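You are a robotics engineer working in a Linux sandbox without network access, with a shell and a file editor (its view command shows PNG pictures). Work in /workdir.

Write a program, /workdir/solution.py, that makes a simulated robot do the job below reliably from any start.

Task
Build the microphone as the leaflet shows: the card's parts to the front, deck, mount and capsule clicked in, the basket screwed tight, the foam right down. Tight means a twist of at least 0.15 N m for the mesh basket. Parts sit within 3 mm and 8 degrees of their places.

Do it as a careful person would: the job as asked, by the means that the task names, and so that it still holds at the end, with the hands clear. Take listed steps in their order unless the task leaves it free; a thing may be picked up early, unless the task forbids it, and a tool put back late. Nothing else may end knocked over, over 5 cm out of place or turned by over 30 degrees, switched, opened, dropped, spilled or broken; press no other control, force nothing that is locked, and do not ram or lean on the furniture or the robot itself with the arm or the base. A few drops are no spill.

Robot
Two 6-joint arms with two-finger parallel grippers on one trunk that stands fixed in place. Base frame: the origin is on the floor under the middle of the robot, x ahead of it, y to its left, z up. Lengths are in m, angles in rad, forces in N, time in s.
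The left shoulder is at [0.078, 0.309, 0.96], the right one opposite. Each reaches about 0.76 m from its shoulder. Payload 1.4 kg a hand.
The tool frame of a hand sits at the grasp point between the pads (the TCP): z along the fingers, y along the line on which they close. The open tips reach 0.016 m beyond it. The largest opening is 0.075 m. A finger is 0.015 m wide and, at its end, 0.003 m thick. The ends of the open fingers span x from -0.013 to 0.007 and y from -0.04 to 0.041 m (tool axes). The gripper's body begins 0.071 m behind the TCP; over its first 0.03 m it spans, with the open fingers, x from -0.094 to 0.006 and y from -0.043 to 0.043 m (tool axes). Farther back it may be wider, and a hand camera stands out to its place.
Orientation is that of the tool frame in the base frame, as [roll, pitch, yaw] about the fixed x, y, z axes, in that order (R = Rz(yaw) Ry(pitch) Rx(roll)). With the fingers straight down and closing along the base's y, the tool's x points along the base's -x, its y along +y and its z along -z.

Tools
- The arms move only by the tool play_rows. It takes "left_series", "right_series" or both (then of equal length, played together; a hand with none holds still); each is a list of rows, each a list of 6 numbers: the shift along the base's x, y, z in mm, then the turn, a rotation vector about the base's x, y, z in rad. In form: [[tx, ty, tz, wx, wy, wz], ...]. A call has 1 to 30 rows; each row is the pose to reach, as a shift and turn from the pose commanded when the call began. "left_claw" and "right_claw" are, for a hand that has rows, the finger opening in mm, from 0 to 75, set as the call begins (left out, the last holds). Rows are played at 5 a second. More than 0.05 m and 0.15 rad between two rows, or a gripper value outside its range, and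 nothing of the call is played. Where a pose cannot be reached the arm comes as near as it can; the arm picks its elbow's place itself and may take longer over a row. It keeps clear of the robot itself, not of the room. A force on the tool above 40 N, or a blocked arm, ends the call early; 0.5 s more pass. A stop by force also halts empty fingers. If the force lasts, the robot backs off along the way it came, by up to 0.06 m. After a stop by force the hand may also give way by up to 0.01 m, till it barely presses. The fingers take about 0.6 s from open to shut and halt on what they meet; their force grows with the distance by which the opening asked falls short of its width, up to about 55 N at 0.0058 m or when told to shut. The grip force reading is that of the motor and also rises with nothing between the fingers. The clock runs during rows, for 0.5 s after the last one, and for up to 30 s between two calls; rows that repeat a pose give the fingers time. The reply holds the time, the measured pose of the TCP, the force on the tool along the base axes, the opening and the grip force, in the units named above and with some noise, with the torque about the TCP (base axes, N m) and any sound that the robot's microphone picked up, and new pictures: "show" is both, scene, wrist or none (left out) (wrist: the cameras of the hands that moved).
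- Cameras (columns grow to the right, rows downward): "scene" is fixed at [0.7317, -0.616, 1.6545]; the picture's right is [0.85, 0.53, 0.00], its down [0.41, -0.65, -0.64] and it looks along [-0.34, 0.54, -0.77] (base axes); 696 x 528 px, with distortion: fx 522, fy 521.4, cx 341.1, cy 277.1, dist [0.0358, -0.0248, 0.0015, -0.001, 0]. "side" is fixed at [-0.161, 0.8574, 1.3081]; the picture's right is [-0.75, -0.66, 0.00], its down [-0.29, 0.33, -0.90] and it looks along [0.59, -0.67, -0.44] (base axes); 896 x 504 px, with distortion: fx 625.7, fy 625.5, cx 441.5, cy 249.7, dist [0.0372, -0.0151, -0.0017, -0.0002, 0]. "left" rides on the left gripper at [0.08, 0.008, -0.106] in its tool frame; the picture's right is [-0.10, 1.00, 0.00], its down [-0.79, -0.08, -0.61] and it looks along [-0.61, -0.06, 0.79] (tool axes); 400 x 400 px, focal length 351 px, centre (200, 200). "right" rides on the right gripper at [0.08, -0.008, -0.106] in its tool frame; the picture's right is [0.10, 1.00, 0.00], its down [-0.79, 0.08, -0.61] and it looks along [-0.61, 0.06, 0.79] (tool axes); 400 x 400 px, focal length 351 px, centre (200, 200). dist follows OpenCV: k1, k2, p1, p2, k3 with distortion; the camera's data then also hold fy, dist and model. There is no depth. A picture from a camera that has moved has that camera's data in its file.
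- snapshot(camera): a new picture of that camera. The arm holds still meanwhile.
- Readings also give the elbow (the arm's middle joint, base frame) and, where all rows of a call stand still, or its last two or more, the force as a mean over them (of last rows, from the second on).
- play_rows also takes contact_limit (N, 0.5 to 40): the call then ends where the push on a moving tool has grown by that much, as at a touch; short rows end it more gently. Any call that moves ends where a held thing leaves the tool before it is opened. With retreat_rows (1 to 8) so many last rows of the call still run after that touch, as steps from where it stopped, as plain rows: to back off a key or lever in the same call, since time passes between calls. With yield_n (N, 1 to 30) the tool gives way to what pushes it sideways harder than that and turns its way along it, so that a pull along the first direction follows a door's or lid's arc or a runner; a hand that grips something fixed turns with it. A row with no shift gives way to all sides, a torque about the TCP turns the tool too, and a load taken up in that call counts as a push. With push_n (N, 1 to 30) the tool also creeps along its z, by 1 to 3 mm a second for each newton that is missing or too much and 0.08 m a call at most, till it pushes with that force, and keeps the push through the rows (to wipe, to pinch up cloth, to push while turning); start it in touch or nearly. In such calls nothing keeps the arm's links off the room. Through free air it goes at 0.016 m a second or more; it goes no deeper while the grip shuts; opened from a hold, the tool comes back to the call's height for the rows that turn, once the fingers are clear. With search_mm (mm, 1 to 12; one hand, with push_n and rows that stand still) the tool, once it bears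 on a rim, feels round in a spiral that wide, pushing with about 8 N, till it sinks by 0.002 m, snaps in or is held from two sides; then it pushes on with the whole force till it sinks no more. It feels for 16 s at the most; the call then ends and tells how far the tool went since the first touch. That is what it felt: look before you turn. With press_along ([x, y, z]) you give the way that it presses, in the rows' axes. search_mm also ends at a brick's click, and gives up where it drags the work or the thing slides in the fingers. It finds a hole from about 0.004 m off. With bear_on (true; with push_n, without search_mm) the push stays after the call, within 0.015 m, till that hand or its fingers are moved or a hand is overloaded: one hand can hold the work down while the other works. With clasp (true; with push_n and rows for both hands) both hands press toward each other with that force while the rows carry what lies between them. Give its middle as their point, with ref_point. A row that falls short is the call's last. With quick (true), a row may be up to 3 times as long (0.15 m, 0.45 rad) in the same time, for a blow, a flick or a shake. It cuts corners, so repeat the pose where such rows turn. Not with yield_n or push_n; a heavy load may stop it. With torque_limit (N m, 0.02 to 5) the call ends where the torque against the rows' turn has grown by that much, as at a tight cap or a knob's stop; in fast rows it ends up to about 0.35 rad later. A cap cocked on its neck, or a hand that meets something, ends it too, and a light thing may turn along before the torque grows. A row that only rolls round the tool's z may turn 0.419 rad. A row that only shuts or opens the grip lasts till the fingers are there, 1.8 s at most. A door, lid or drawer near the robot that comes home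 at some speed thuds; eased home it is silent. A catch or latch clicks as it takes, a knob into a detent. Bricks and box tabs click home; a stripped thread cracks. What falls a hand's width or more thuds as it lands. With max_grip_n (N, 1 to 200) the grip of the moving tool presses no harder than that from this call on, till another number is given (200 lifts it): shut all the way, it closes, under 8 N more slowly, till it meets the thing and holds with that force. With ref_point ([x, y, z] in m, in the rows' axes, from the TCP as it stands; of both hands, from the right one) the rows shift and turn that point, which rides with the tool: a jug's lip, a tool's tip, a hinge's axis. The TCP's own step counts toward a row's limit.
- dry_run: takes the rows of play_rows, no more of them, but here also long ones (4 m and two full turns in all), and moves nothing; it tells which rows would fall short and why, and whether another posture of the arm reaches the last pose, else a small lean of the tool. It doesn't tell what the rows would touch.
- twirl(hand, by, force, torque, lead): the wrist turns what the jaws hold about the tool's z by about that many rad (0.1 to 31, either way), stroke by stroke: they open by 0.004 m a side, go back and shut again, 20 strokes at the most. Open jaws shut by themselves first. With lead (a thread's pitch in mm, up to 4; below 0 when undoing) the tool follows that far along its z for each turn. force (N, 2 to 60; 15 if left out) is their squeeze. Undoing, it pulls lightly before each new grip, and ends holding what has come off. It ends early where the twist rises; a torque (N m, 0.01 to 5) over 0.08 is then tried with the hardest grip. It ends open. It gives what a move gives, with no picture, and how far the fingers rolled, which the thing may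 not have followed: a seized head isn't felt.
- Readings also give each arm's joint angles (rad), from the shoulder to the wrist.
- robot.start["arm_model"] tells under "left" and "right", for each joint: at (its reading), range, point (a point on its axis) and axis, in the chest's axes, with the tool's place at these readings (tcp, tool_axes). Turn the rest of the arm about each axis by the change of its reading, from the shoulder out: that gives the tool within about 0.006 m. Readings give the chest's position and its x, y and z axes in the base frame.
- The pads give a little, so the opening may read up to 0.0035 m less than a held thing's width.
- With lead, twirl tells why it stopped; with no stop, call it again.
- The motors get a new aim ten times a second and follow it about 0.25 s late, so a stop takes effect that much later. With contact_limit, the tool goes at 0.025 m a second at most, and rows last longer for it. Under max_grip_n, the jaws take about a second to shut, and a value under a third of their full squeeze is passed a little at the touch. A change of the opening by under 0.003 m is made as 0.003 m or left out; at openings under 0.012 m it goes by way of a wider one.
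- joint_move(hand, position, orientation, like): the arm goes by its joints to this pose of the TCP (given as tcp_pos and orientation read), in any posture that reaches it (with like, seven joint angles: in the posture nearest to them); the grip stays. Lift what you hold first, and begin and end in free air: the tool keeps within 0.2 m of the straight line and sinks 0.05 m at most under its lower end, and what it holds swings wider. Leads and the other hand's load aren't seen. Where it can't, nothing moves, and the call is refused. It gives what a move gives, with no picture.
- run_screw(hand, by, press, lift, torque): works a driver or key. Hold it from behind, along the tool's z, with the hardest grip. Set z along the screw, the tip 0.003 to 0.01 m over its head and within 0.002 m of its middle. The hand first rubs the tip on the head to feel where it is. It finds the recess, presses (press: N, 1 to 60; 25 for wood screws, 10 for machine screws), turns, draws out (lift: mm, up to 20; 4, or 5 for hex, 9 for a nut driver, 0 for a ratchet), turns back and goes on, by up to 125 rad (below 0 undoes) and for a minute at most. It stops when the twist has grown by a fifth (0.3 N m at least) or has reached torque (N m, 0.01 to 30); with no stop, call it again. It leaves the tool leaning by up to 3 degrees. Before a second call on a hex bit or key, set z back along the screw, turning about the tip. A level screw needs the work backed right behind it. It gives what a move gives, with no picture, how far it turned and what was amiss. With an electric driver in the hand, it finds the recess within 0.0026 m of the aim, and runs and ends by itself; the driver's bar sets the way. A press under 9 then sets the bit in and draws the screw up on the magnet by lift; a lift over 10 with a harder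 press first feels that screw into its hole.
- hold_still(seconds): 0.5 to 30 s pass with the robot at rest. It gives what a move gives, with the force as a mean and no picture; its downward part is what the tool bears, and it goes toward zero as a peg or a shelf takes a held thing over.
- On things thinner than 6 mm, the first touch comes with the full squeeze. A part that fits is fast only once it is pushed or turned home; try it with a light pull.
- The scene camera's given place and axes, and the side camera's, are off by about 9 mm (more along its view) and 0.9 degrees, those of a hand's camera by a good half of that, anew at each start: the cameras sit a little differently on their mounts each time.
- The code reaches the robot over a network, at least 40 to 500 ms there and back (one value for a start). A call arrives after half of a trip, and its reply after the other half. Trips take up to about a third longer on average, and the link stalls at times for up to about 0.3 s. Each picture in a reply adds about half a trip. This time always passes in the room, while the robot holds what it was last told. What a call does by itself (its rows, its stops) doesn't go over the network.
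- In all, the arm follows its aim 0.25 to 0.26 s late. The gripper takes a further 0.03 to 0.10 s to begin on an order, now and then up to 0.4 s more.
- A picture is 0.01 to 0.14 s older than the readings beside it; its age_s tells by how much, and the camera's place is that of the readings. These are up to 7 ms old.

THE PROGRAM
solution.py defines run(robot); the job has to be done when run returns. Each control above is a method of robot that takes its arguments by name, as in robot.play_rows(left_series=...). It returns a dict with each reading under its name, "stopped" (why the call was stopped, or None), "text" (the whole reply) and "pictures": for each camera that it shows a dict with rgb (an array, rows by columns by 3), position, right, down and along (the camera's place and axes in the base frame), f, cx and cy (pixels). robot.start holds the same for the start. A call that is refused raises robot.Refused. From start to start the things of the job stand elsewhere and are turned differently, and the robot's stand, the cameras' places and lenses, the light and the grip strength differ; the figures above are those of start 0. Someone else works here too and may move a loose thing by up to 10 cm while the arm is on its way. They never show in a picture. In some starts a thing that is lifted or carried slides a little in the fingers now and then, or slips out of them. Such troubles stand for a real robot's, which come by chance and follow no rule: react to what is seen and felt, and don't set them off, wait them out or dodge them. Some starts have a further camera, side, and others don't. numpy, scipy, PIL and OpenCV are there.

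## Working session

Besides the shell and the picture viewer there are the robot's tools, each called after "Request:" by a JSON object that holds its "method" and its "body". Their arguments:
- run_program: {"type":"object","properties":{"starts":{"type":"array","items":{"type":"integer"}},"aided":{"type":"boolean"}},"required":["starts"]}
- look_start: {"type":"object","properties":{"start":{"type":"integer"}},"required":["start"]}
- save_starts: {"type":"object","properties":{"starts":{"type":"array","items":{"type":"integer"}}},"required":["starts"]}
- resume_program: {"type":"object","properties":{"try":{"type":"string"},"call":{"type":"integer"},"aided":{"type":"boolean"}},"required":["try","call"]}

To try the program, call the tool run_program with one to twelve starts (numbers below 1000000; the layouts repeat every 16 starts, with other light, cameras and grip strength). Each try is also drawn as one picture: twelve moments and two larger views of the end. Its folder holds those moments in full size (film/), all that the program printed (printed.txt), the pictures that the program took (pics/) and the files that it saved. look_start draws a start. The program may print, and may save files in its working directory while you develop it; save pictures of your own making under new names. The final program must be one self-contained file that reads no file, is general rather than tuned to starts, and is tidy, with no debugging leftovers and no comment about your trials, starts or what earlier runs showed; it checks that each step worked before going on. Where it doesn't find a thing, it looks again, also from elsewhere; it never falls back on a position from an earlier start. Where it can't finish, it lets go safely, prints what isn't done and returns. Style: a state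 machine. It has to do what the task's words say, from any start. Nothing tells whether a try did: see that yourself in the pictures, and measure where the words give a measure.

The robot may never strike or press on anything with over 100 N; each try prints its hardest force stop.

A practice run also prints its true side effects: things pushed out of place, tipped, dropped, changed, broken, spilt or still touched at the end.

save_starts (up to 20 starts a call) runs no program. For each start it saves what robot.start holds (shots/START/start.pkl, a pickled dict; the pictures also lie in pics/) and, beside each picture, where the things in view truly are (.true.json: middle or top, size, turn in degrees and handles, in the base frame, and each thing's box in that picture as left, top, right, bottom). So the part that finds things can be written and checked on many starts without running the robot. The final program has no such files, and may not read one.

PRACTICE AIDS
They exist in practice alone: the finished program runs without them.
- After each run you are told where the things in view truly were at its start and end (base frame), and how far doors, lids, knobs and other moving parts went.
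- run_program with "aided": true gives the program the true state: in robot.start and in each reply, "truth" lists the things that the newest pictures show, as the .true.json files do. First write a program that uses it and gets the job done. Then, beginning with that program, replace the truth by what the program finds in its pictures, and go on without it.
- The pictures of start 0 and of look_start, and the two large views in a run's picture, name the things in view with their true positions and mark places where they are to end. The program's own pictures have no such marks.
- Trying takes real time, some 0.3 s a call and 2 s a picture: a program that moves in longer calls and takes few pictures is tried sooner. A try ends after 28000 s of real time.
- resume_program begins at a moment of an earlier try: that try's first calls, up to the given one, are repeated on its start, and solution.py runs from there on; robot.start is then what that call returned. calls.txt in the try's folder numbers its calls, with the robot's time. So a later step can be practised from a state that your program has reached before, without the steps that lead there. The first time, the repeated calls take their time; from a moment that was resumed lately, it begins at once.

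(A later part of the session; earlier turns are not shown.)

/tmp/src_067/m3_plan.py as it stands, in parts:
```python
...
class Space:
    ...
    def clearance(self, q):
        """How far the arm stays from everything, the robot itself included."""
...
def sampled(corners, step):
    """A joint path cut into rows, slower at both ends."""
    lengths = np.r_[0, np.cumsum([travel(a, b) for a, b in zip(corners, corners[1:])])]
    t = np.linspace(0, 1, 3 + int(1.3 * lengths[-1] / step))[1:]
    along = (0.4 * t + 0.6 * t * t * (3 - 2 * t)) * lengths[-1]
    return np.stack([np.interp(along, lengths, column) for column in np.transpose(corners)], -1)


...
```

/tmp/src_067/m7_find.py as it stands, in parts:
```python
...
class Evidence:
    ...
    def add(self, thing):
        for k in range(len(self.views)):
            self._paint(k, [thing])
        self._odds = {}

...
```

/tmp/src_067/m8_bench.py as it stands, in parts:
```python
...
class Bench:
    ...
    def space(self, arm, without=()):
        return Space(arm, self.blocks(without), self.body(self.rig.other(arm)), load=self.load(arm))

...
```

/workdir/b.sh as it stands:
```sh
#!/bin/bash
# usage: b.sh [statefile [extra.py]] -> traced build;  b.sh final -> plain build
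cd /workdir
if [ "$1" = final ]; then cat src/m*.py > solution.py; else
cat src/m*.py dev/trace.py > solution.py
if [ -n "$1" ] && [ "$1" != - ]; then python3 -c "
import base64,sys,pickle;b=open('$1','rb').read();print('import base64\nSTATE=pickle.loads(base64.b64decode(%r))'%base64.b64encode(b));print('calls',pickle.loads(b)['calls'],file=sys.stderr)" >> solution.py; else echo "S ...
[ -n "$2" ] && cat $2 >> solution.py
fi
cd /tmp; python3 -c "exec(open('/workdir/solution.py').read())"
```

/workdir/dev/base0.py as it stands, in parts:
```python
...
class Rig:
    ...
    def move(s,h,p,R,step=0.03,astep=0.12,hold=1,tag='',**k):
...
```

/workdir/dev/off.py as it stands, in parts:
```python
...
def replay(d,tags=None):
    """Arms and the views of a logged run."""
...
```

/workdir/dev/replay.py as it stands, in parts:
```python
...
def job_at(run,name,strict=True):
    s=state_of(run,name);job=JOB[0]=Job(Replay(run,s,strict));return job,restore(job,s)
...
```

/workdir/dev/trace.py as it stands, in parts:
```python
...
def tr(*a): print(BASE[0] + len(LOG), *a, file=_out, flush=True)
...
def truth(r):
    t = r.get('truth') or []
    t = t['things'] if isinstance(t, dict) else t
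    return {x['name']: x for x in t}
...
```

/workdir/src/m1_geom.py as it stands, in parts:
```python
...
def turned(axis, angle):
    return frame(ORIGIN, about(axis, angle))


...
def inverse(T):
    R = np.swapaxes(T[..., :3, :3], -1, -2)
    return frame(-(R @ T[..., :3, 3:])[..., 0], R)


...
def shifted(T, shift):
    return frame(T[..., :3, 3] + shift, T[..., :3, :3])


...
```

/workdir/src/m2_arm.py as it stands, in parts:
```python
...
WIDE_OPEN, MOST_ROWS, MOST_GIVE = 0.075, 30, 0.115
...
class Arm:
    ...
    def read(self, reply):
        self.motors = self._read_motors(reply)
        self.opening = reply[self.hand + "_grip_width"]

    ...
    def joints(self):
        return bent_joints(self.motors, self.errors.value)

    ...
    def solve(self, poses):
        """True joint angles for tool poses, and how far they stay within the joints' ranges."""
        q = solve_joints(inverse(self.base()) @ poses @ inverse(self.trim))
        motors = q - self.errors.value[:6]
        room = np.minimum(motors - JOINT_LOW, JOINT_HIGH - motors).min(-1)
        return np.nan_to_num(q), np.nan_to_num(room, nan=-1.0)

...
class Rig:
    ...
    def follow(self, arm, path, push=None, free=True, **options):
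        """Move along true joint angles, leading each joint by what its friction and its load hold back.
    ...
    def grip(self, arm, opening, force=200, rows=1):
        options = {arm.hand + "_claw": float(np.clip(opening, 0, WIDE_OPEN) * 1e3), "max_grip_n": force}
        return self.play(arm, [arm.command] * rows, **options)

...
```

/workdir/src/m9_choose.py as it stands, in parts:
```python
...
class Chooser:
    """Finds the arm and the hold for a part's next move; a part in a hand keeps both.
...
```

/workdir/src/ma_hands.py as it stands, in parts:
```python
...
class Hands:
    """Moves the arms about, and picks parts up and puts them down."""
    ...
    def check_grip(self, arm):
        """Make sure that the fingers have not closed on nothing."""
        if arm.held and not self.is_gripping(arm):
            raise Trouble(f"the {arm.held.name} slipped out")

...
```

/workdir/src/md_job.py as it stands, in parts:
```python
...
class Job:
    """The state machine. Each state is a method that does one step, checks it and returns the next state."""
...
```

```bash
cd /workdir; cat > dev/x_faults2.py <<'E'

# practice only: drops in mid-carry, or the card let fall on its back
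_DONE = set()
def _plan():
    if not hasattr(_plan, 'p'):
        T = truth(JOB[0].robot.start); racked = T['circuit card']['centre'][2] > .795; y = T['microphone foot']['centre'][1]
        if racked: _plan.p = dict(back=('card',), last='card') if T['microphone foot']['centre'][0] > .4 else dict(carry=('card',), last='card')
        else: _plan.p = dict(carry=('card', 'mount', 'capsule'), last='capsule')
        tr('PLAN', _plan.p)
    return _plan.p
def _drop(rig, arm, why):
    tr('INJECT drop', why, arm.held.name); _DONE.add(arm.held.name)
    sq = arm.held.squeeze
    rig.grip(arm, min(arm.opening + 0.025, WIDE_OPEN), rows=6); rig.grip(arm, 0, sq, rows=4)
_go = Hands.go
def _gone(self, arm, q, clear_way=True):
    part = arm.held
    if part and part.name not in _DONE:
        if part.name in _plan().get('carry', ()):
            route = self.bench.space(arm).route(arm.joints(), q)
            if route:
                rows = sampled(route, 0.03); self.rig.follow(arm, rows[:max(2, int(.45 * len(rows)))]); _drop(self.rig, arm, 'carry'); self.check_grip(arm)
        if part.name in _plan().get('back', ()):
            spots = Chooser(self.bench, part).spots(); spots = spots[spots[:, 2, 1] < -.9]
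            tools = shifted(spots @ turned(X, np.radians(60)), Z * .012) @ inverse(arm.grip)
            qs, room = arm.solve(tools); ok = (room > .1) & (self.bench.space(arm).clearance(qs) > .002)
            tr('back options', ok.sum(), len(ok))
            if ok.any():
                _DONE.add(part.name); k = np.random.default_rng(1).choice(np.nonzero(ok)[0]); _go(self, arm, qs[k]); _drop(self.rig, arm, 'back'); self.check_grip(arm)
    return _go(self, arm, q, clear_way)
Hands.go = _gone
_np = Job.next_part
def _stop_after(self):
    if self.part.name == _plan()['last']: raise Stop
    return _np(self)
Job.next_part = _stop_after
E
cat > /tmp/t.py <<'E'
import sys;sys.argv=['x']
exec(open('/workdir/dev/replay.py').read())
np.set_printoptions(precision=3,suppress=True,linewidth=150)
for run in ('066_start134','066_start132'):
    name=[f for f in sorted(glob.glob(f'/workdir/runs/{run}/c*_insert.state'))][0].split('/c')[-1][:-6]
    job,st=job_at(run,name);part=job.part;arm=job.move.arm;b=job.bench
    spots = Chooser(b, part).spots(); spots = spots[spots[:, 2, 1] < -.9]
    P=shifted(spots @ turned(X, np.radians(60)), Z * .012);tools = P @ inverse(arm.grip)
    qs, room = arm.solve(tools); ok = (room > .1) & (b.space(arm).clearance(qs) > .002);print(part.name,ok.sum(),len(ok),P[0],spots[0])
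E
OMP_NUM_THREADS=1 python3 /tmp/t.py; ./b.sh - dev/x_faults2.py
```

```text
card 13 44 [[ 1.     0.     0.     0.506]
 [ 0.     0.866  0.5   -0.232]
 [ 0.    -0.5    0.866  0.782]
 [ 0.     0.     0.     1.   ]] [[ 1.     0.     0.     0.506]
 [ 0.     0.     1.    -0.232]
 [ 0.    -1.     0.     0.77 ]
 [ 0.     0.     0.     1.   ]]
card 11 67 [[ 1.     0.     0.     0.48 ]
 [ 0.     0.866  0.5   -0.096]
 [ 0.    -0.5    0.866  0.782]
 [ 0.     0.     0.     1.   ]] [[ 1.     0.     0.     0.48 ]
 [ 0.     0.     1.    -0.096]
 [ 0.    -1.     0.     0.77 ]
 [ 0.     0.     0.     1.   ]]
```

Request:
{"method": "run_program", "body": {"starts": [162,166,163,164,167,173], "aided": true}}

```text
start 162: the program ran to its end; ended at 568 s after 192 calls; force stops 0; side effects: none; picture: runs/069_start162/film.png
truly, at the start (base frame, m): microphone foot middle [0.479, 0.009, 0.833], turned 154.0 degrees; circuit card middle [0.399, 0.129, 0.802], turned -90.0 degrees; body tube middle [0.54, 0.362, 0.786], turned -1.0 degrees; foam hood middle [0.487, -0.21, 0.801], turned 17.0 degrees; capsule deck middle [0.49, 0.218, 0.78], turned -90.0 degrees; capsule mount middle [0.405, 0.218, 0.783], turned -90.0 degrees; microphone capsule middle [0.419, -0.163, 0.774], turned -123.0 degrees; mesh basket middle [0.493, -0.137, 0.804], turned -90.0 degrees; microphone kit board middle [0.449, -0.002, 0.779], turned -90.0 degrees; cassette deck rewind button middle [0.645, 0.085, 0.826], slid to -0.0 (shut 0.0, open 0.002); cassette deck power switch middle [0.659, 0.16, 0.835], turned to 0.0 degrees (shut 0.0, open 50.0); disc writer verify button middle [0.63, -0.403, 0.802], slid to -0.0 (shut 0.0, open 0.002); cassette deck play button middle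 [0.645, 0.045, 0.826], slid to -0.0 (shut 0.0, open 0.002); cassette deck forward button middle [0.645, 0.005, 0.826], slid to -0.0 (shut 0.0, open 0.002); disc writer write button middle [0.63, -0.287, 0.802], slid to -0.0 (shut 0.0, open 0.002); drum sampler erase button middle [0.635, -0.575, 0.807], slid to -0.0 (shut 0.0, open 0.002)
truly, at the end (base frame, m): microphone foot middle [0.413, -0.003, 0.833], turned -90.0 degrees; circuit card middle [0.407, -0.003, 0.856], turned -90.0 degrees; body tube middle [0.54, 0.362, 0.786], turned -1.0 degrees; foam hood middle [0.487, -0.21, 0.801], turned 17.0 degrees; capsule deck middle [0.49, 0.218, 0.78], turned -90.0 degrees; capsule mount middle [0.405, 0.218, 0.783], turned -90.0 degrees; microphone capsule middle [0.419, -0.163, 0.774], turned -123.0 degrees; mesh basket middle [0.493, -0.137, 0.804], turned -90.0 degrees; microphone kit board middle [0.449, -0.002, 0.779], turned -90.0 degrees; cassette deck forward button middle [0.645, 0.005, 0.826], slid to -0.0 (shut 0.0, open 0.002); cassette deck stop button middle [0.645, -0.035, 0.826], slid to -0.0 (shut 0.0, open 0.002); cassette deck play button middle [0.645, 0.045, 0.826], slid to -0.0 (shut 0.0, open 0.002); cassette deck dub button middle [0.645, -0.075, 0.826], slid to -0.0 (shut 0.0, open 0.002); cassette deck rewind button middle [0.645, 0.085, 0.826], slid to -0.0 (shut 0.0, open 0.002); battery drawer middle [0.532, -0.025, 0.638], slid to 0.0 (shut 0.0, open 0.336); microphone leaflet middle [0.465, 0.574, 0.893], turned -94.0 degrees
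truly, parts that move: cassette deck rewind button slides from 0 (shut) to 2 (open) mm: -0 at the start, -0 to -0 on the way, -0 at the end; cassette deck power switch turns from 0 (shut) to 50 (open) degrees: 0 at the start, 0 to 0 on the way, 0 at the end; disc writer verify button slides from 0 (shut) to 2 (open) mm: -0 at the start, -0 to -0 on the way, -0 at the end; cassette deck play button slides from 0 (shut) to 2 (open) mm: -0 at the start, -0 to -0 on the way, -0 at the end; cassette deck forward button slides from 0 (shut) to 2 (open) mm: -0 at the start, -0 to -0 on the way, -0 at the end; disc writer write button slides from 0 (shut) to 2 (open) mm: -0 at the start, -0 to -0 on the way, -0 at the end; drum sampler erase button slides from 0 (shut) to 2 (open) mm: -0 at the start, -0 to -0 on the way, -0 at the end; cable tester test button slides from 0 (shut) to 2 (open) mm: -0 at the start, -0 to -0 on the way, -0 at the end
insert: the card slipped out
take: the card is not where it was expected

start 166: the program ran to its end; ended at 329 s after 120 calls; force stops 0; side effects: none; picture: runs/069_start166/film.png
truly, at the start (base frame, m): microphone foot middle [0.423, 0.021, 0.833], turned -115.0 degrees; circuit card middle [0.401, 0.167, 0.802], turned -89.0 degrees; body tube middle [0.505, 0.145, 0.809], turned -155.0 degrees; foam hood middle [0.433, -0.189, 0.801], turned -144.0 degrees; capsule deck middle [0.491, 0.258, 0.78], turned -89.0 degrees; capsule mount middle [0.406, 0.258, 0.783], turned -89.0 degrees; microphone capsule middle [0.419, -0.125, 0.774], turned 134.0 degrees; mesh basket middle [0.5, -0.096, 0.804], turned -89.0 degrees; microphone leaflet middle [0.454, 0.592, 0.893], turned -88.0 degrees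; disc writer verify button middle [0.63, -0.353, 0.802], slid to -0.0 (shut 0.0, open 0.002); drum sampler erase button middle [0.635, -0.525, 0.807], slid to -0.0 (shut 0.0, open 0.002); microphone drawer middle [0.532, -0.512, 0.638], slid to 0.0 (shut 0.0, open 0.336); disc writer write button middle [0.63, -0.237, 0.802], slid to -0.0 (shut 0.0, open 0.002)
truly, at the end (base frame, m): microphone foot middle [0.416, 0.009, 0.833], turned -89.0 degrees; circuit card middle [0.411, 0.008, 0.856], turned -89.0 degrees; body tube middle [0.505, 0.145, 0.809], turned -155.0 degrees; foam hood middle [0.433, -0.189, 0.801], turned -144.0 degrees; capsule deck middle [0.491, 0.258, 0.78], turned -89.0 degrees; capsule mount middle [0.406, 0.258, 0.783], turned -89.0 degrees; microphone capsule middle [0.419, -0.125, 0.774], turned 134.0 degrees; mesh basket middle [0.5, -0.096, 0.804], turned -89.0 degrees; microphone kit board middle [0.454, 0.038, 0.779], turned -89.0 degrees; cassette deck stop button middle [0.645, 0.015, 0.826], slid to -0.0 (shut 0.0, open 0.002); cassette deck dub button middle [0.645, -0.025, 0.826], slid to -0.0 (shut 0.0, open 0.002); cassette deck forward button middle [0.645, 0.055, 0.826], slid to -0.0 (shut 0.0, open 0.002); cassette deck play button middle [0.645, 0.095, 0.826], slid to -0.0 (shut 0.0, open 0.002); battery drawer middle [0.532, 0.025, 0.638], slid to 0.0 (shut 0.0, open 0.336); cassette deck input knob middle [0.66, -0.095, 0.831], turned to 162.0 degrees (shut 0.0, open 270.0); cassette deck rewind button middle [0.645, 0.135, 0.826], slid to -0.0 (shut 0.0, open 0.002)
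truly, parts that move: disc writer verify button slides from 0 (shut) to 2 (open) mm: -0 at the start, -0 to -0 on the way, -0 at the end; drum sampler erase button slides from 0 (shut) to 2 (open) mm: -0 at the start, -0 to -0 on the way, -0 at the end; microphone drawer slides from 0 (shut) to 336 (open) mm: 0 at the start, 0 to 0 on the way, 0 at the end; disc writer write button slides from 0 (shut) to 2 (open) mm: -0 at the start, -0 to -0 on the way, -0 at the end; cassette deck forward button slides from 0 (shut) to 2 (open) mm: -0 at the start, -0 to -0 on the way, -0 at the end; cassette deck stop button slides from 0 (shut) to 2 (open) mm: -0 at the start, -0 to -0 on the way, -0 at the end; cassette deck play button slides from 0 (shut) to 2 (open) mm: -0 at the start, -0 to -0 on the way, -0 at the end; cassette deck dub button slides from 0 (shut) to 2 (open) mm: -0 at the start, -0 to -0 on the way, -0 at the end
insert: the card has slid in the fingers

start 163: the program ran to its end; ended at 1001 s after 383 calls; force stops 0; side effects: none; picture: runs/069_start163/film.png
truly, at the start (base frame, m): microphone foot middle [0.376, -0.025, 0.833], turned 149.0 degrees; circuit card middle [0.348, 0.095, 0.802], turned -89.0 degrees; body tube middle [0.491, -0.006, 0.809], turned 98.0 degrees; foam hood middle [0.383, -0.31, 0.801], turned -147.0 degrees; capsule deck middle [0.437, 0.187, 0.78], turned -89.0 degrees; capsule mount middle [0.337, 0.198, 0.774], turned 3.0 degrees; microphone capsule middle [0.33, -0.177, 0.774], turned 137.0 degrees; mesh basket middle [0.451, -0.168, 0.804], turned -89.0 degrees; microphone kit board middle [0.402, -0.034, 0.779], turned -89.0 degrees; cassette deck rewind button middle [0.595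, 0.085, 0.826], slid to -0.0 (shut 0.0, open 0.002); cassette deck power switch middle [0.609, 0.16, 0.835], turned to 0.0 degrees (shut 0.0, open 50.0); cassette deck play button middle [0.595, 0.045, 0.826], slid to -0.0 (shut 0.0, open 0.002); cassette deck dub button middle [0.595, -0.075, 0.826], slid to -0.0 (shut 0.0, open 0.002); cassette deck input knob middle [0.61, -0.145, 0.831], turned to 162.0 degrees (shut 0.0, open 270.0); cassette deck forward button middle [0.595, 0.005, 0.826], slid to -0.0 (shut 0.0, open 0.002); cassette deck stop button middle [0.595, -0.035, 0.826], slid to -0.0 (shut 0.0, open 0.002)
truly, at the end (base frame, m): microphone foot middle [0.365, -0.006, 0.833], turned -90.0 degrees; circuit card middle [0.358, -0.006, 0.856], turned -90.0 degrees; body tube middle [0.491, -0.006, 0.809], turned 98.0 degrees; foam hood middle [0.383, -0.31, 0.801], turned -147.0 degrees; capsule deck middle [0.437, 0.187, 0.78], turned -89.0 degrees; capsule mount middle [0.337, 0.198, 0.774], turned 3.0 degrees; microphone capsule middle [0.33, -0.177, 0.774], turned 137.0 degrees; mesh basket middle [0.451, -0.168, 0.804], turned -89.0 degrees; microphone kit board middle [0.402, -0.034, 0.779], turned -89.0 degrees; microphone leaflet middle [0.429, 0.55, 0.893], turned -89.0 degrees; cassette deck forward button middle [0.595, 0.005, 0.826], slid to -0.0 (shut 0.0, open 0.002); cassette deck stop button middle [0.595, -0.035, 0.826], slid to -0.0 (shut 0.0, open 0.002); cassette deck play button middle [0.595, 0.045, 0.826], slid to -0.0 (shut 0.0, open 0.002); cassette deck dub button middle [0.595, -0.075, 0.826], slid to -0.0 (shut 0.0, open 0.002); cassette deck rewind button middle [0.595, 0.085, 0.826], slid to -0.0 (shut 0.0, open 0.002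); battery drawer middle [0.482, -0.025, 0.638], slid to 0.0 (shut 0.0, open 0.336)
truly, parts that move: cassette deck rewind button slides from 0 (shut) to 2 (open) mm: -0 at the start, -0 to -0 on the way, -0 at the end; cassette deck power switch turns from 0 (shut) to 50 (open) degrees: 0 at the start, 0 to 0 on the way, 0 at the end; cassette deck play button slides from 0 (shut) to 2 (open) mm: -0 at the start, -0 to -0 on the way, -0 at the end; cassette deck dub button slides from 0 (shut) to 2 (open) mm: -0 at the start, -0 to -0 on the way, -0 at the end; cassette deck input knob turns from 0 (shut) to 270 (open) degrees: 162 at the start, 162 to 162 on the way, 162 at the end; cassette deck forward button slides from 0 (shut) to 2 (open) mm: -0 at the start, -0 to -0 on the way, -0 at the end; cassette deck stop button slides from 0 (shut) to 2 (open) mm: -0 at the start, -0 to -0 on the way, -0 at the end; disc writer verify button slides from 0 (shut) to 2 (open) mm: -0 at the start, -0 to -0 on the way, -0 at the end
insert: the card slipped out
take: the card is not where it was expected
take: the card is not where it was expected
take: the card is not where it was expected
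take: the card is not where it was expected
take: the card is not where it was expected
take: the card is not where it was expected
take: the card is not where it was expected

start 164: the program ran to its end; ended at 509 s after 200 calls; force stops 0; side effects: none; picture: runs/069_start164/film.png
truly, at the start (base frame, m): microphone foot middle [0.388, -0.217, 0.833], turned 170.0 degrees; circuit card middle [0.352, -0.055, 0.802], turned -90.0 degrees; body tube middle [0.391, 0.142, 0.8], turned 70.0 degrees; foam hood middle [0.326, -0.394, 0.801], turned -76.0 degrees; capsule deck middle [0.444, 0.035, 0.78], turned -90.0 degrees; capsule mount middle [0.359, 0.035, 0.783], turned -90.0 degrees; microphone capsule middle [0.362, -0.349, 0.774], turned -178.0 degrees; mesh basket middle [0.446, -0.321, 0.804], turned -90.0 degrees; microphone kit board middle [0.402, -0.185, 0.779], turned -90.0 degrees; cassette deck dub button middle [0.595, -0.225, 0.826], slid to -0.0 (shut 0.0, open 0.002); cassette deck stop button middle [0.595, -0.185, 0.826], slid to -0.0 (shut 0.0, open 0.002); cassette deck forward button middle [0.595, -0.145, 0.826], slid to -0.0 (shut 0.0, open 0.002); cassette deck input knob middle [0.61, -0.295, 0.831], turned to 162.0 degrees (shut 0.0, open 270.0); cassette deck play button middle [0.595, -0.105, 0.826], slid to -0.0 (shut 0.0, open 0.002); cassette deck rewind button middle [0.595, -0.065, 0.826], slid to -0.0 (shut 0.0, open 0.002); cassette deck power switch middle [0.609, 0.01, 0.835], turned to 0.0 degrees (shut 0.0, open 50.0)
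truly, at the end (base frame, m): microphone foot middle [0.362, -0.173, 0.833], turned 89.0 degrees; circuit card middle [0.368, -0.173, 0.856], turned 88.0 degrees; body tube middle [0.391, 0.142, 0.8], turned 70.0 degrees; foam hood middle [0.326, -0.394, 0.801], turned -76.0 degrees; capsule deck middle [0.444, 0.035, 0.78], turned -90.0 degrees; capsule mount middle [0.359, 0.035, 0.783], turned -90.0 degrees; microphone capsule middle [0.362, -0.349, 0.774], turned -178.0 degrees; mesh basket middle [0.446, -0.321, 0.804], turned -90.0 degrees; microphone kit board middle [0.402, -0.185, 0.779], turned -90.0 degrees; microphone leaflet middle [0.409, 0.441, 0.893], turned -89.0 degrees; cassette deck forward button middle [0.595, -0.145, 0.826], slid to -0.0 (shut 0.0, open 0.002); cassette deck stop button middle [0.595, -0.185, 0.826], slid to -0.0 (shut 0.0, open 0.002); cassette deck play button middle [0.595, -0.105, 0.826], slid to -0.0 (shut 0.0, open 0.002); cassette deck dub button middle [0.595, -0.225, 0.826], slid to -0.0 (shut 0.0, open 0.002); cassette deck rewind button middle [0.595, -0.065, 0.826], slid to -0.0 (shut 0.0, open 0.002); cassette deck input knob middle [0.61, -0.295, 0.831], turned to 162.0 degrees (shut 0.0, open 270.0)
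truly, parts that move: cassette deck dub button slides from 0 (shut) to 2 (open) mm: -0 at the start, -0 to -0 on the way, -0 at the end; cassette deck stop button slides from 0 (shut) to 2 (open) mm: -0 at the start, -0 to -0 on the way, -0 at the end; cassette deck forward button slides from 0 (shut) to 2 (open) mm: -0 at the start, -0 to -0 on the way, -0 at the end; cassette deck input knob turns from 0 (shut) to 270 (open) degrees: 162 at the start, 162 to 162 on the way, 162 at the end; cassette deck play button slides from 0 (shut) to 2 (open) mm: -0 at the start, -0 to -0 on the way, -0 at the end; cassette deck rewind button slides from 0 (shut) to 2 (open) mm: -0 at the start, -0 to -0 on the way, -0 at the end; cassette deck power switch turns from 0 (shut) to 50 (open) degrees: 0 at the start, 0 to 0 on the way, 0 at the end; cable tester test button slides from 0 (shut) to 2 (open) mm: -0 at the start, -0 to -0 on the way, -0 at the end
insert: the card slipped out

start 167: the program ran to its end; ended at 1339 s after 543 calls; force stops 1, the hardest at 40 N; side effects: none; picture: runs/069_start167/film.png
truly, at the start (base frame, m): microphone foot middle [0.542, -0.051, 0.833], turned -177.0 degrees; circuit card middle [0.458, 0.024, 0.774], turned -53.0 degrees; body tube middle [0.419, -0.11, 0.809], turned -13.0 degrees; foam hood middle [0.493, -0.271, 0.801], turned -159.0 degrees; capsule deck middle [0.543, 0.186, 0.78], turned -88.0 degrees; capsule mount middle [0.468, 0.168, 0.774], turned 162.0 degrees; microphone capsule middle [0.473, -0.167, 0.794], turned -88.0 degrees; mesh basket middle [0.561, -0.149, 0.792], turned 162.0 degrees; microphone kit board middle [0.513, -0.035, 0.779], turned -88.0 degrees; microphone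 leaflet middle [0.536, 0.479, 0.893], turned -87.0 degrees; cassette deck power switch middle [0.709, 0.11, 0.835], turned to 0.0 degrees (shut 0.0, open 50.0); cassette deck rewind button middle [0.695, 0.035, 0.826], slid to -0.0 (shut 0.0, open 0.002); cassette deck play button middle [0.695, -0.005, 0.826], slid to -0.0 (shut 0.0, open 0.002); cable tester test button middle [0.692, 0.295, 0.807], slid to -0.0 (shut 0.0, open 0.002)
truly, at the end (base frame, m): microphone foot middle [0.493, -0.05, 0.833], turned 93.0 degrees; circuit card middle [0.499, -0.05, 0.856], turned 93.0 degrees; body tube middle [0.493, -0.05, 0.857], turned -9.0 degrees; foam hood middle [0.493, -0.271, 0.801], turned -159.0 degrees; capsule deck middle [0.493, -0.05, 0.902], turned -88.0 degrees; capsule mount middle [0.493, -0.05, 0.916], turned 92.0 degrees; microphone capsule middle [0.493, -0.05, 0.944], turned -86.0 degrees; mesh basket middle [0.562, -0.153, 0.791], turned -110.0 degrees; microphone kit board middle [0.513, -0.035, 0.779], turned -88.0 degrees; cassette deck forward button middle [0.695, -0.045, 0.826], slid to -0.0 (shut 0.0, open 0.002); cassette deck stop button middle [0.695, -0.085, 0.826], slid to -0.0 (shut 0.0, open 0.002); cassette deck play button middle [0.695, -0.005, 0.826], slid to -0.0 (shut 0.0, open 0.002); cassette deck dub button middle [0.695, -0.125, 0.826], slid to -0.0 (shut 0.0, open 0.002); cassette deck rewind button middle [0.695, 0.035, 0.826], slid to -0.0 (shut 0.0, open 0.002); microphone leaflet middle [0.536, 0.479, 0.893], turned -87.0 degrees; cassette deck input knob middle [0.71, -0.195, 0.831], turned to 162.0 degrees (shut 0.0, open 270.0)
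truly, parts that move: cassette deck power switch turns from 0 (shut) to 50 (open) degrees: 0 at the start, 0 to 0 on the way, 0 at the end; cassette deck rewind button slides from 0 (shut) to 2 (open) mm: -0 at the start, -0 to -0 on the way, -0 at the end; cassette deck play button slides from 0 (shut) to 2 (open) mm: -0 at the start, -0 to -0 on the way, -0 at the end; cable tester test button slides from 0 (shut) to 2 (open) mm: -0 at the start, -0 to -0 on the way, -0 at the end; cassette deck forward button slides from 0 (shut) to 2 (open) mm: -0 at the start, -0 to -0 on the way, -0 at the end; cassette deck stop button slides from 0 (shut) to 2 (open) mm: -0 at the start, -0 to -0 on the way, -0 at the end; cassette deck dub button slides from 0 (shut) to 2 (open) mm: -0 at the start, -0 to -0 on the way, -0 at the end; cassette deck input knob turns from 0 (shut) to 270 (open) degrees: 162 at the start, 162 to 162 on the way, 162 at the end
insert: the card slipped out
set_down: the mount slipped out
insert: the capsule slipped out

start 173: the program ran to its end; ended at 2015 s after 583 calls; force stops 0; side effects: none; picture: runs/069_start173/film.png
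truly, at the start (base frame, m): microphone foot middle [0.443, 0.024, 0.833], turned -2.0 degrees; circuit card middle [0.393, 0.122, 0.774], turned -153.0 degrees; body tube middle [0.405, 0.391, 0.785], turned -176.0 degrees; foam hood middle [0.31, -0.168, 0.799], turned 141.0 degrees; capsule deck middle [0.477, 0.26, 0.78], turned -83.0 degrees; capsule mount middle [0.372, 0.265, 0.783], turned -90.0 degrees; microphone capsule middle [0.375, -0.085, 0.794], turned -90.0 degrees; mesh basket middle [0.488, -0.068, 0.792], turned 79.0 degrees; cassette deck power switch middle [0.609, 0.21, 0.835], turned to 0.0 degrees (shut 0.0, open 50.0); cable tester test button middle [0.592, 0.395, 0.807], slid to -0.0 (shut 0.0, open 0.002); microphone kit board middle [0.419, 0.046, 0.779], turned -90.0 degrees; disc writer verify button middle [0.58, -0.353, 0.802], slid to -0.0 (shut 0.0, open 0.002); cassette deck rewind button middle [0.595, 0.135, 0.826], slid to -0.0 (shut 0.0, open 0.002); drum sampler erase button middle [0.585, -0.525, 0.807], slid to -0.0 (shut 0.0, open 0.002); cassette deck play button middle [0.595, 0.095, 0.826], slid to -0.0 (shut 0.0, open 0.002); microphone leaflet middle [0.41, 0.62, 0.893], turned -92.0 degrees
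truly, at the end (base frame, m): microphone foot middle [0.385, 0.003, 0.833], turned 90.0 degrees; circuit card middle [0.391, 0.002, 0.856], turned 90.0 degrees; body tube middle [0.385, 0.003, 0.857], turned -25.0 degrees; foam hood middle [0.31, -0.168, 0.799], turned 140.0 degrees; capsule deck middle [0.385, 0.003, 0.902], turned -90.0 degrees; capsule mount middle [0.385, 0.003, 0.916], turned -89.0 degrees; microphone capsule middle [0.389, -0.031, 0.798], turned -26.0 degrees; mesh basket middle [0.488, -0.068, 0.792], turned 79.0 degrees; microphone leaflet middle [0.41, 0.62, 0.893], turned -92.0 degrees; disc writer verify button middle [0.58, -0.353, 0.802], slid to -0.0 (shut 0.0, open 0.002); cable tester test button middle [0.592, 0.395, 0.807], slid to -0.0 (shut 0.0, open 0.002); disc writer write button middle [0.58, -0.237, 0.802], slid to -0.0 (shut 0.0, open 0.002); drum sampler erase button middle [0.585, -0.525, 0.807], slid to -0.0 (shut 0.0, open 0.002); cassette deck power switch middle [0.609, 0.21, 0.835], turned to 0.0 degrees (shut 0.0, open 50.0); microphone kit board middle [0.419, 0.046, 0.779], turned -90.0 degrees
truly, parts that move: cassette deck power switch turns from 0 (shut) to 50 (open) degrees: 0 at the start, 0 to 0 on the way, 0 at the end; cable tester test button slides from 0 (shut) to 2 (open) mm: -0 at the start, -0 to -0 on the way, -0 at the end; disc writer verify button slides from 0 (shut) to 2 (open) mm: -0 at the start, -0 to -0 on the way, -0 at the end; cassette deck rewind button slides from 0 (shut) to 2 (open) mm: -0 at the start, -0 to -0 on the way, -0 at the end; drum sampler erase button slides from 0 (shut) to 2 (open) mm: -0 at the start, -0 to -0 on the way, -0 at the end; cassette deck play button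 slides from 0 (shut) to 2 (open) mm: -0 at the start, -0 to -0 on the way, -0 at the end; cassette deck forward button slides from 0 (shut) to 2 (open) mm: -0 at the start, -0 to -0 on the way, -0 at the end; cassette deck stop button slides from 0 (shut) to 2 (open) mm: -0 at the start, -0 to -0 on the way, -0 at the end
set_down: the card slipped out
take: a move ended early (stopped in row 8 (left hand): the held thing left the tool; the commanded pose is now the measured one)
insert: a move ended early (stopped in row 6 (left hand): the held thing left the tool; the commanded pose is now the measured one)
insert: the mount slipped out
insert: the capsule slipped out
shove: no hand can shove the capsule
shove: no hand can shove the capsule
shove: no hand can shove the capsule
shove: no hand can shove the capsule
shove: no hand can shove the capsule
shove: no hand can shove the capsule
shove: no hand can shove the capsule
shove: no hand can shove the capsule
shove: no hand can shove the capsule
shove: no hand can shove the capsule
shove: no hand can shove the capsule
shove: no hand can shove the capsule
Not done: capsule, basket, foam.
```

```bash
cd /workdir && cat b.sh && ls src dev && grep -n "def shoving" -A60 src/m*.py | head -120
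```

```text
#!/bin/bash
# usage: b.sh [statefile [extra.py]] -> traced build;  b.sh final -> plain build
cd /workdir
if [ "$1" = final ]; then cat src/m*.py > solution.py; else
cat src/m*.py dev/trace.py > solution.py
if [ -n "$1" ] && [ "$1" != - ]; then python3 -c "
import base64,sys,pickle;b=open('$1','rb').read();print('import base64\nSTATE=pickle.loads(base64.b64decode(%r))'%base64.b64encode(b));print('calls',pickle.loads(b)['calls'],file=sys.stderr)" >> solution.py; else echo "STATE=None" >> solution.py; fi
[ -n "$2" ] && cat $2 >> solution.py
fi
cd /tmp; python3 -c "exec(open('/workdir/solution.py').read())"
dev:
aid.py
armview.py
bands.py
bands2.py
base0.py
bends.py
bias.py
body.py
body2.py
cal.pkl
cal0.py
calls.py
colours.py
dims.json
dims.py
drops.py
e1.py
e10.py
e11.py
e2.py
e20.py
e3.py
e4.py
e5.py
e6.py
e7.py
e8.py
e9.py
ends.py
ends2.py
fake.py
findall.py
fing.py
fric.py
gaps.py
give.py
give2.py
kin0.py
leaf.py
lines.py
log.py
mem.py
mkcache.py
mkcache2.py
mkex.py
mont.py
off.py
pics.py
pinch.py
pops.py
pops2.py
pops3.py
pops4.py
pp.py
reach.py
refind.py
replay.py
show.py
stack.py
sub.py
sum.py
synth.py
t1.py
t10.py
t11.py
t12.py
t13.py
t14.py
t15.py
t16.py
t17.py
t18.py
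t19.py
t2.py
t20.py
t21.py
t22.py
t23.py
t24.py
t25.py
t26.py
t27.py
t28.py
t29.py
t3.py
t30.py
t31.py
t32.py
t33.py
t34.py
t4.py
t40.py
t41.py
t42.py
t5.py
t50.py
t51.py
t52.py
t53.py
t6.py
t60.py
t61.py
t7.py
t8.py
t9.py
trace.py
track.py
twin0.py
twin1.py
twin2.py
twin3.py
twist.py
viserr.py
x1.py
x2.py
x_arm.py
x_card.py
x_faults.py
x_faults2.py
x_pin1.py
x_pin2.py
x_pin3.py
x_pop.py
x_pop2.py
x_pop3.py
x_pop4.py
yaws.py

src:
m1_geom.py
m2_arm.py
m3_plan.py
m4_shapes.py
m5_vision.py
m6_parts.py
m7_find.py
m8_bench.py
m9_choose.py
ma_hands.py
mb_scout.py
mc_fitter.py
md_job.py
src/m9_choose.py:196:    def shoving(self):
src/m9_choose.py-197-        """The arm and the first and last tool pose for the fingertips to push the part, high up, toward a handier place."""
src/m9_choose.py-198-        part, middle, options = self.part, self.part.middle(), []
src/m9_choose.py-199-        points = transform(part.pose, part.shape.corners)
src/m9_choose.py-200-        ground, top = points[:, 2].min(), points[:, 2].max()
src/m9_choose.py-201-        direction, azimuth, tilt = grid(ALL_ROUND, ALL_ROUND, np.radians([0, 20, 40]))
src/m9_choose.py-202-        ways = about(Z, direction)[..., 0]
src/m9_choose.py-203-        touch = middle * [1, 1, 0] - ways * ((middle - points) @ ways.T).max(0)[:, None]
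src/m9_choose.py-204-        tools = shifted(hold_poses(azimuth, tilt, 0, ground + 0.6 * (top - ground) + TIP_HALF * np.sin(tilt)), touch)
src/m9_choose.py-205-        tools = shifted(tools, ways * np.array([-0.018, -0.018, 0, SHOVE - 0.008])[:, None, None])
src/m9_choose.py-206-        tools[0] = shifted(tools[0], Z * LIFT)
src/m9_choose.py-207-        room = self.room_at(shifted(part.pose, ways * SHOVE), ground)
src/m9_choose.py-208-        off_middle = norm(transform(inverse(self.bench.board), middle + ways * SHOVE)[:, :2] * [3, 1])
src/m9_choose.py-209-        lengthwise = np.abs(ways @ part.pose[:3, 2])
src/m9_choose.py-210-        merit = 30 * np.minimum(room, 0.03) - 10 * off_middle - 0.5 * tilt + (lengthwise if part.round else -lengthwise)
src/m9_choose.py-211-        for arm in self.arms:
src/m9_choose.py-212-            q, reach = arm.solve(tools)
src/m9_choose.py-213-            space = Space(arm, self.blocks, opening=TAMPING_OPENING)
src/m9_choose.py-214-            gaps = np.minimum(space.clearance(q.reshape(-1, 6)).reshape(reach.shape).min(0),
src/m9_choose.py-215-                              space.gap(q[1], [block.moved(part.pose) for block in part.hull]))
src/m9_choose.py-216-            costs = np.where((reach.min(0) > 0.05) & (gaps > 0.003) & (room > 0.003), RANDOM.uniform(0, 0.5, len(merit)) - merit, np.inf)
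src/m9_choose.py-217-            options.append((costs.min(), arm, *tools[[1, -1], costs.argmin()]))
src/m9_choose.py-218-        cost, *shove = min(options, key=lambda option: option[0])
src/m9_choose.py-219-        if np.isinf(cost):
src/m9_choose.py-220-            raise Trouble(f"no hand can shove the {part.name}")
src/m9_choose.py-221-        return shove
src/m9_choose.py-222-
src/m9_choose.py-223-    def screwing_stroke(self):
src/m9_choose.py-224-        """The arm and the tool poses, relative to the part's place, for the longest clockwise stroke round it."""
src/m9_choose.py-225-        place, best = self.part.pose[:3, 3], (-np.inf, None, None)
src/m9_choose.py-226-        for arm, tilt in itertools.product(self.arms, np.radians(np.arange(15, 46, 5))):
src/m9_choose.py-227-            azimuths = heading(place - SHOULDER[arm.hand]) + np.arange(12, -13, -1) * STROKE_STEP
src/m9_choose.py-228-            tilts = np.full(len(azimuths), tilt)
src/m9_choose.py-229-            holds = hold_poses(azimuths, tilts, 0.013 * np.tan(tilts - 0.2), 0.027)
src/m9_choose.py-230-            q, room = arm.solve(shifted(holds, place))
src/m9_choose.py-231-            gaps = Space(arm, self.blocks, opening=self.holds.widths[0] + STROKE_OPENING).clearance(q)
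src/m9_choose.py-232-            calm = np.abs(np.gradient(q[:, 1:4], axis=0)).max(1) < 0.65 * STROKE_STEP
src/m9_choose.py-233-            runs = itertools.groupby(range(len(q)), (calm & (room > 0.18) & (gaps > 0.01)).__getitem__)
src/m9_choose.py-234-            run = max((list(run) for usable, run in runs if usable), key=len, default=[])
src/m9_choose.py-235-            if len(run) > 3:
src/m9_choose.py-236-                best = max(best, (len(run) * STROKE_STEP - 1.3 * abs(tilt - 0.45), arm, holds[run]), key=lambda option: option[0])
src/m9_choose.py-237-        return best[1:]
src/m9_choose.py-238-
src/m9_choose.py-239-    def _awkwardness(self, poses):
src/m9_choose.py-240-        """How badly the foot would stand in these poses, for the arms' reach and for room."""
src/m9_choose.py-241-        far = norm(poses[..., None, :2, 3] - np.array([SHOULDER[hand][:2] for hand in HANDS]))
src/m9_choose.py-242-        return 25 * far.max(-1) + 10 * far.min(-1) + 25 * np.maximum(0.03 - self.room_at(poses), 0)
src/m9_choose.py-243-
src/m9_choose.py-244-    def _rehearse(self, foot_pose):
src/m9_choose.py-245-        """How many parts would have no way home, with the foot in this pose."""
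src/m9_choose.py-246-        parts, stuck = self.bench.parts, 0
src/m9_choose.py-247-        poses = [part.pose for part in parts]
src/m9_choose.py-248-        self.part.pose = foot_pose
src/m9_choose.py-249-        for part in parts[1:]:
src/m9_choose.py-250-            move = Chooser(self.bench, part).next_move()
src/m9_choose.py-251-            stuck += 1 if move is None else 0.3 * (move.cost > 30)
src/m9_choose.py-252-            part.pose = part.home()
src/m9_choose.py-253-        for part, pose in zip(parts, poses):
src/m9_choose.py-254-            part.pose = pose
src/m9_choose.py-255-        return stuck
src/m9_choose.py-256-
```

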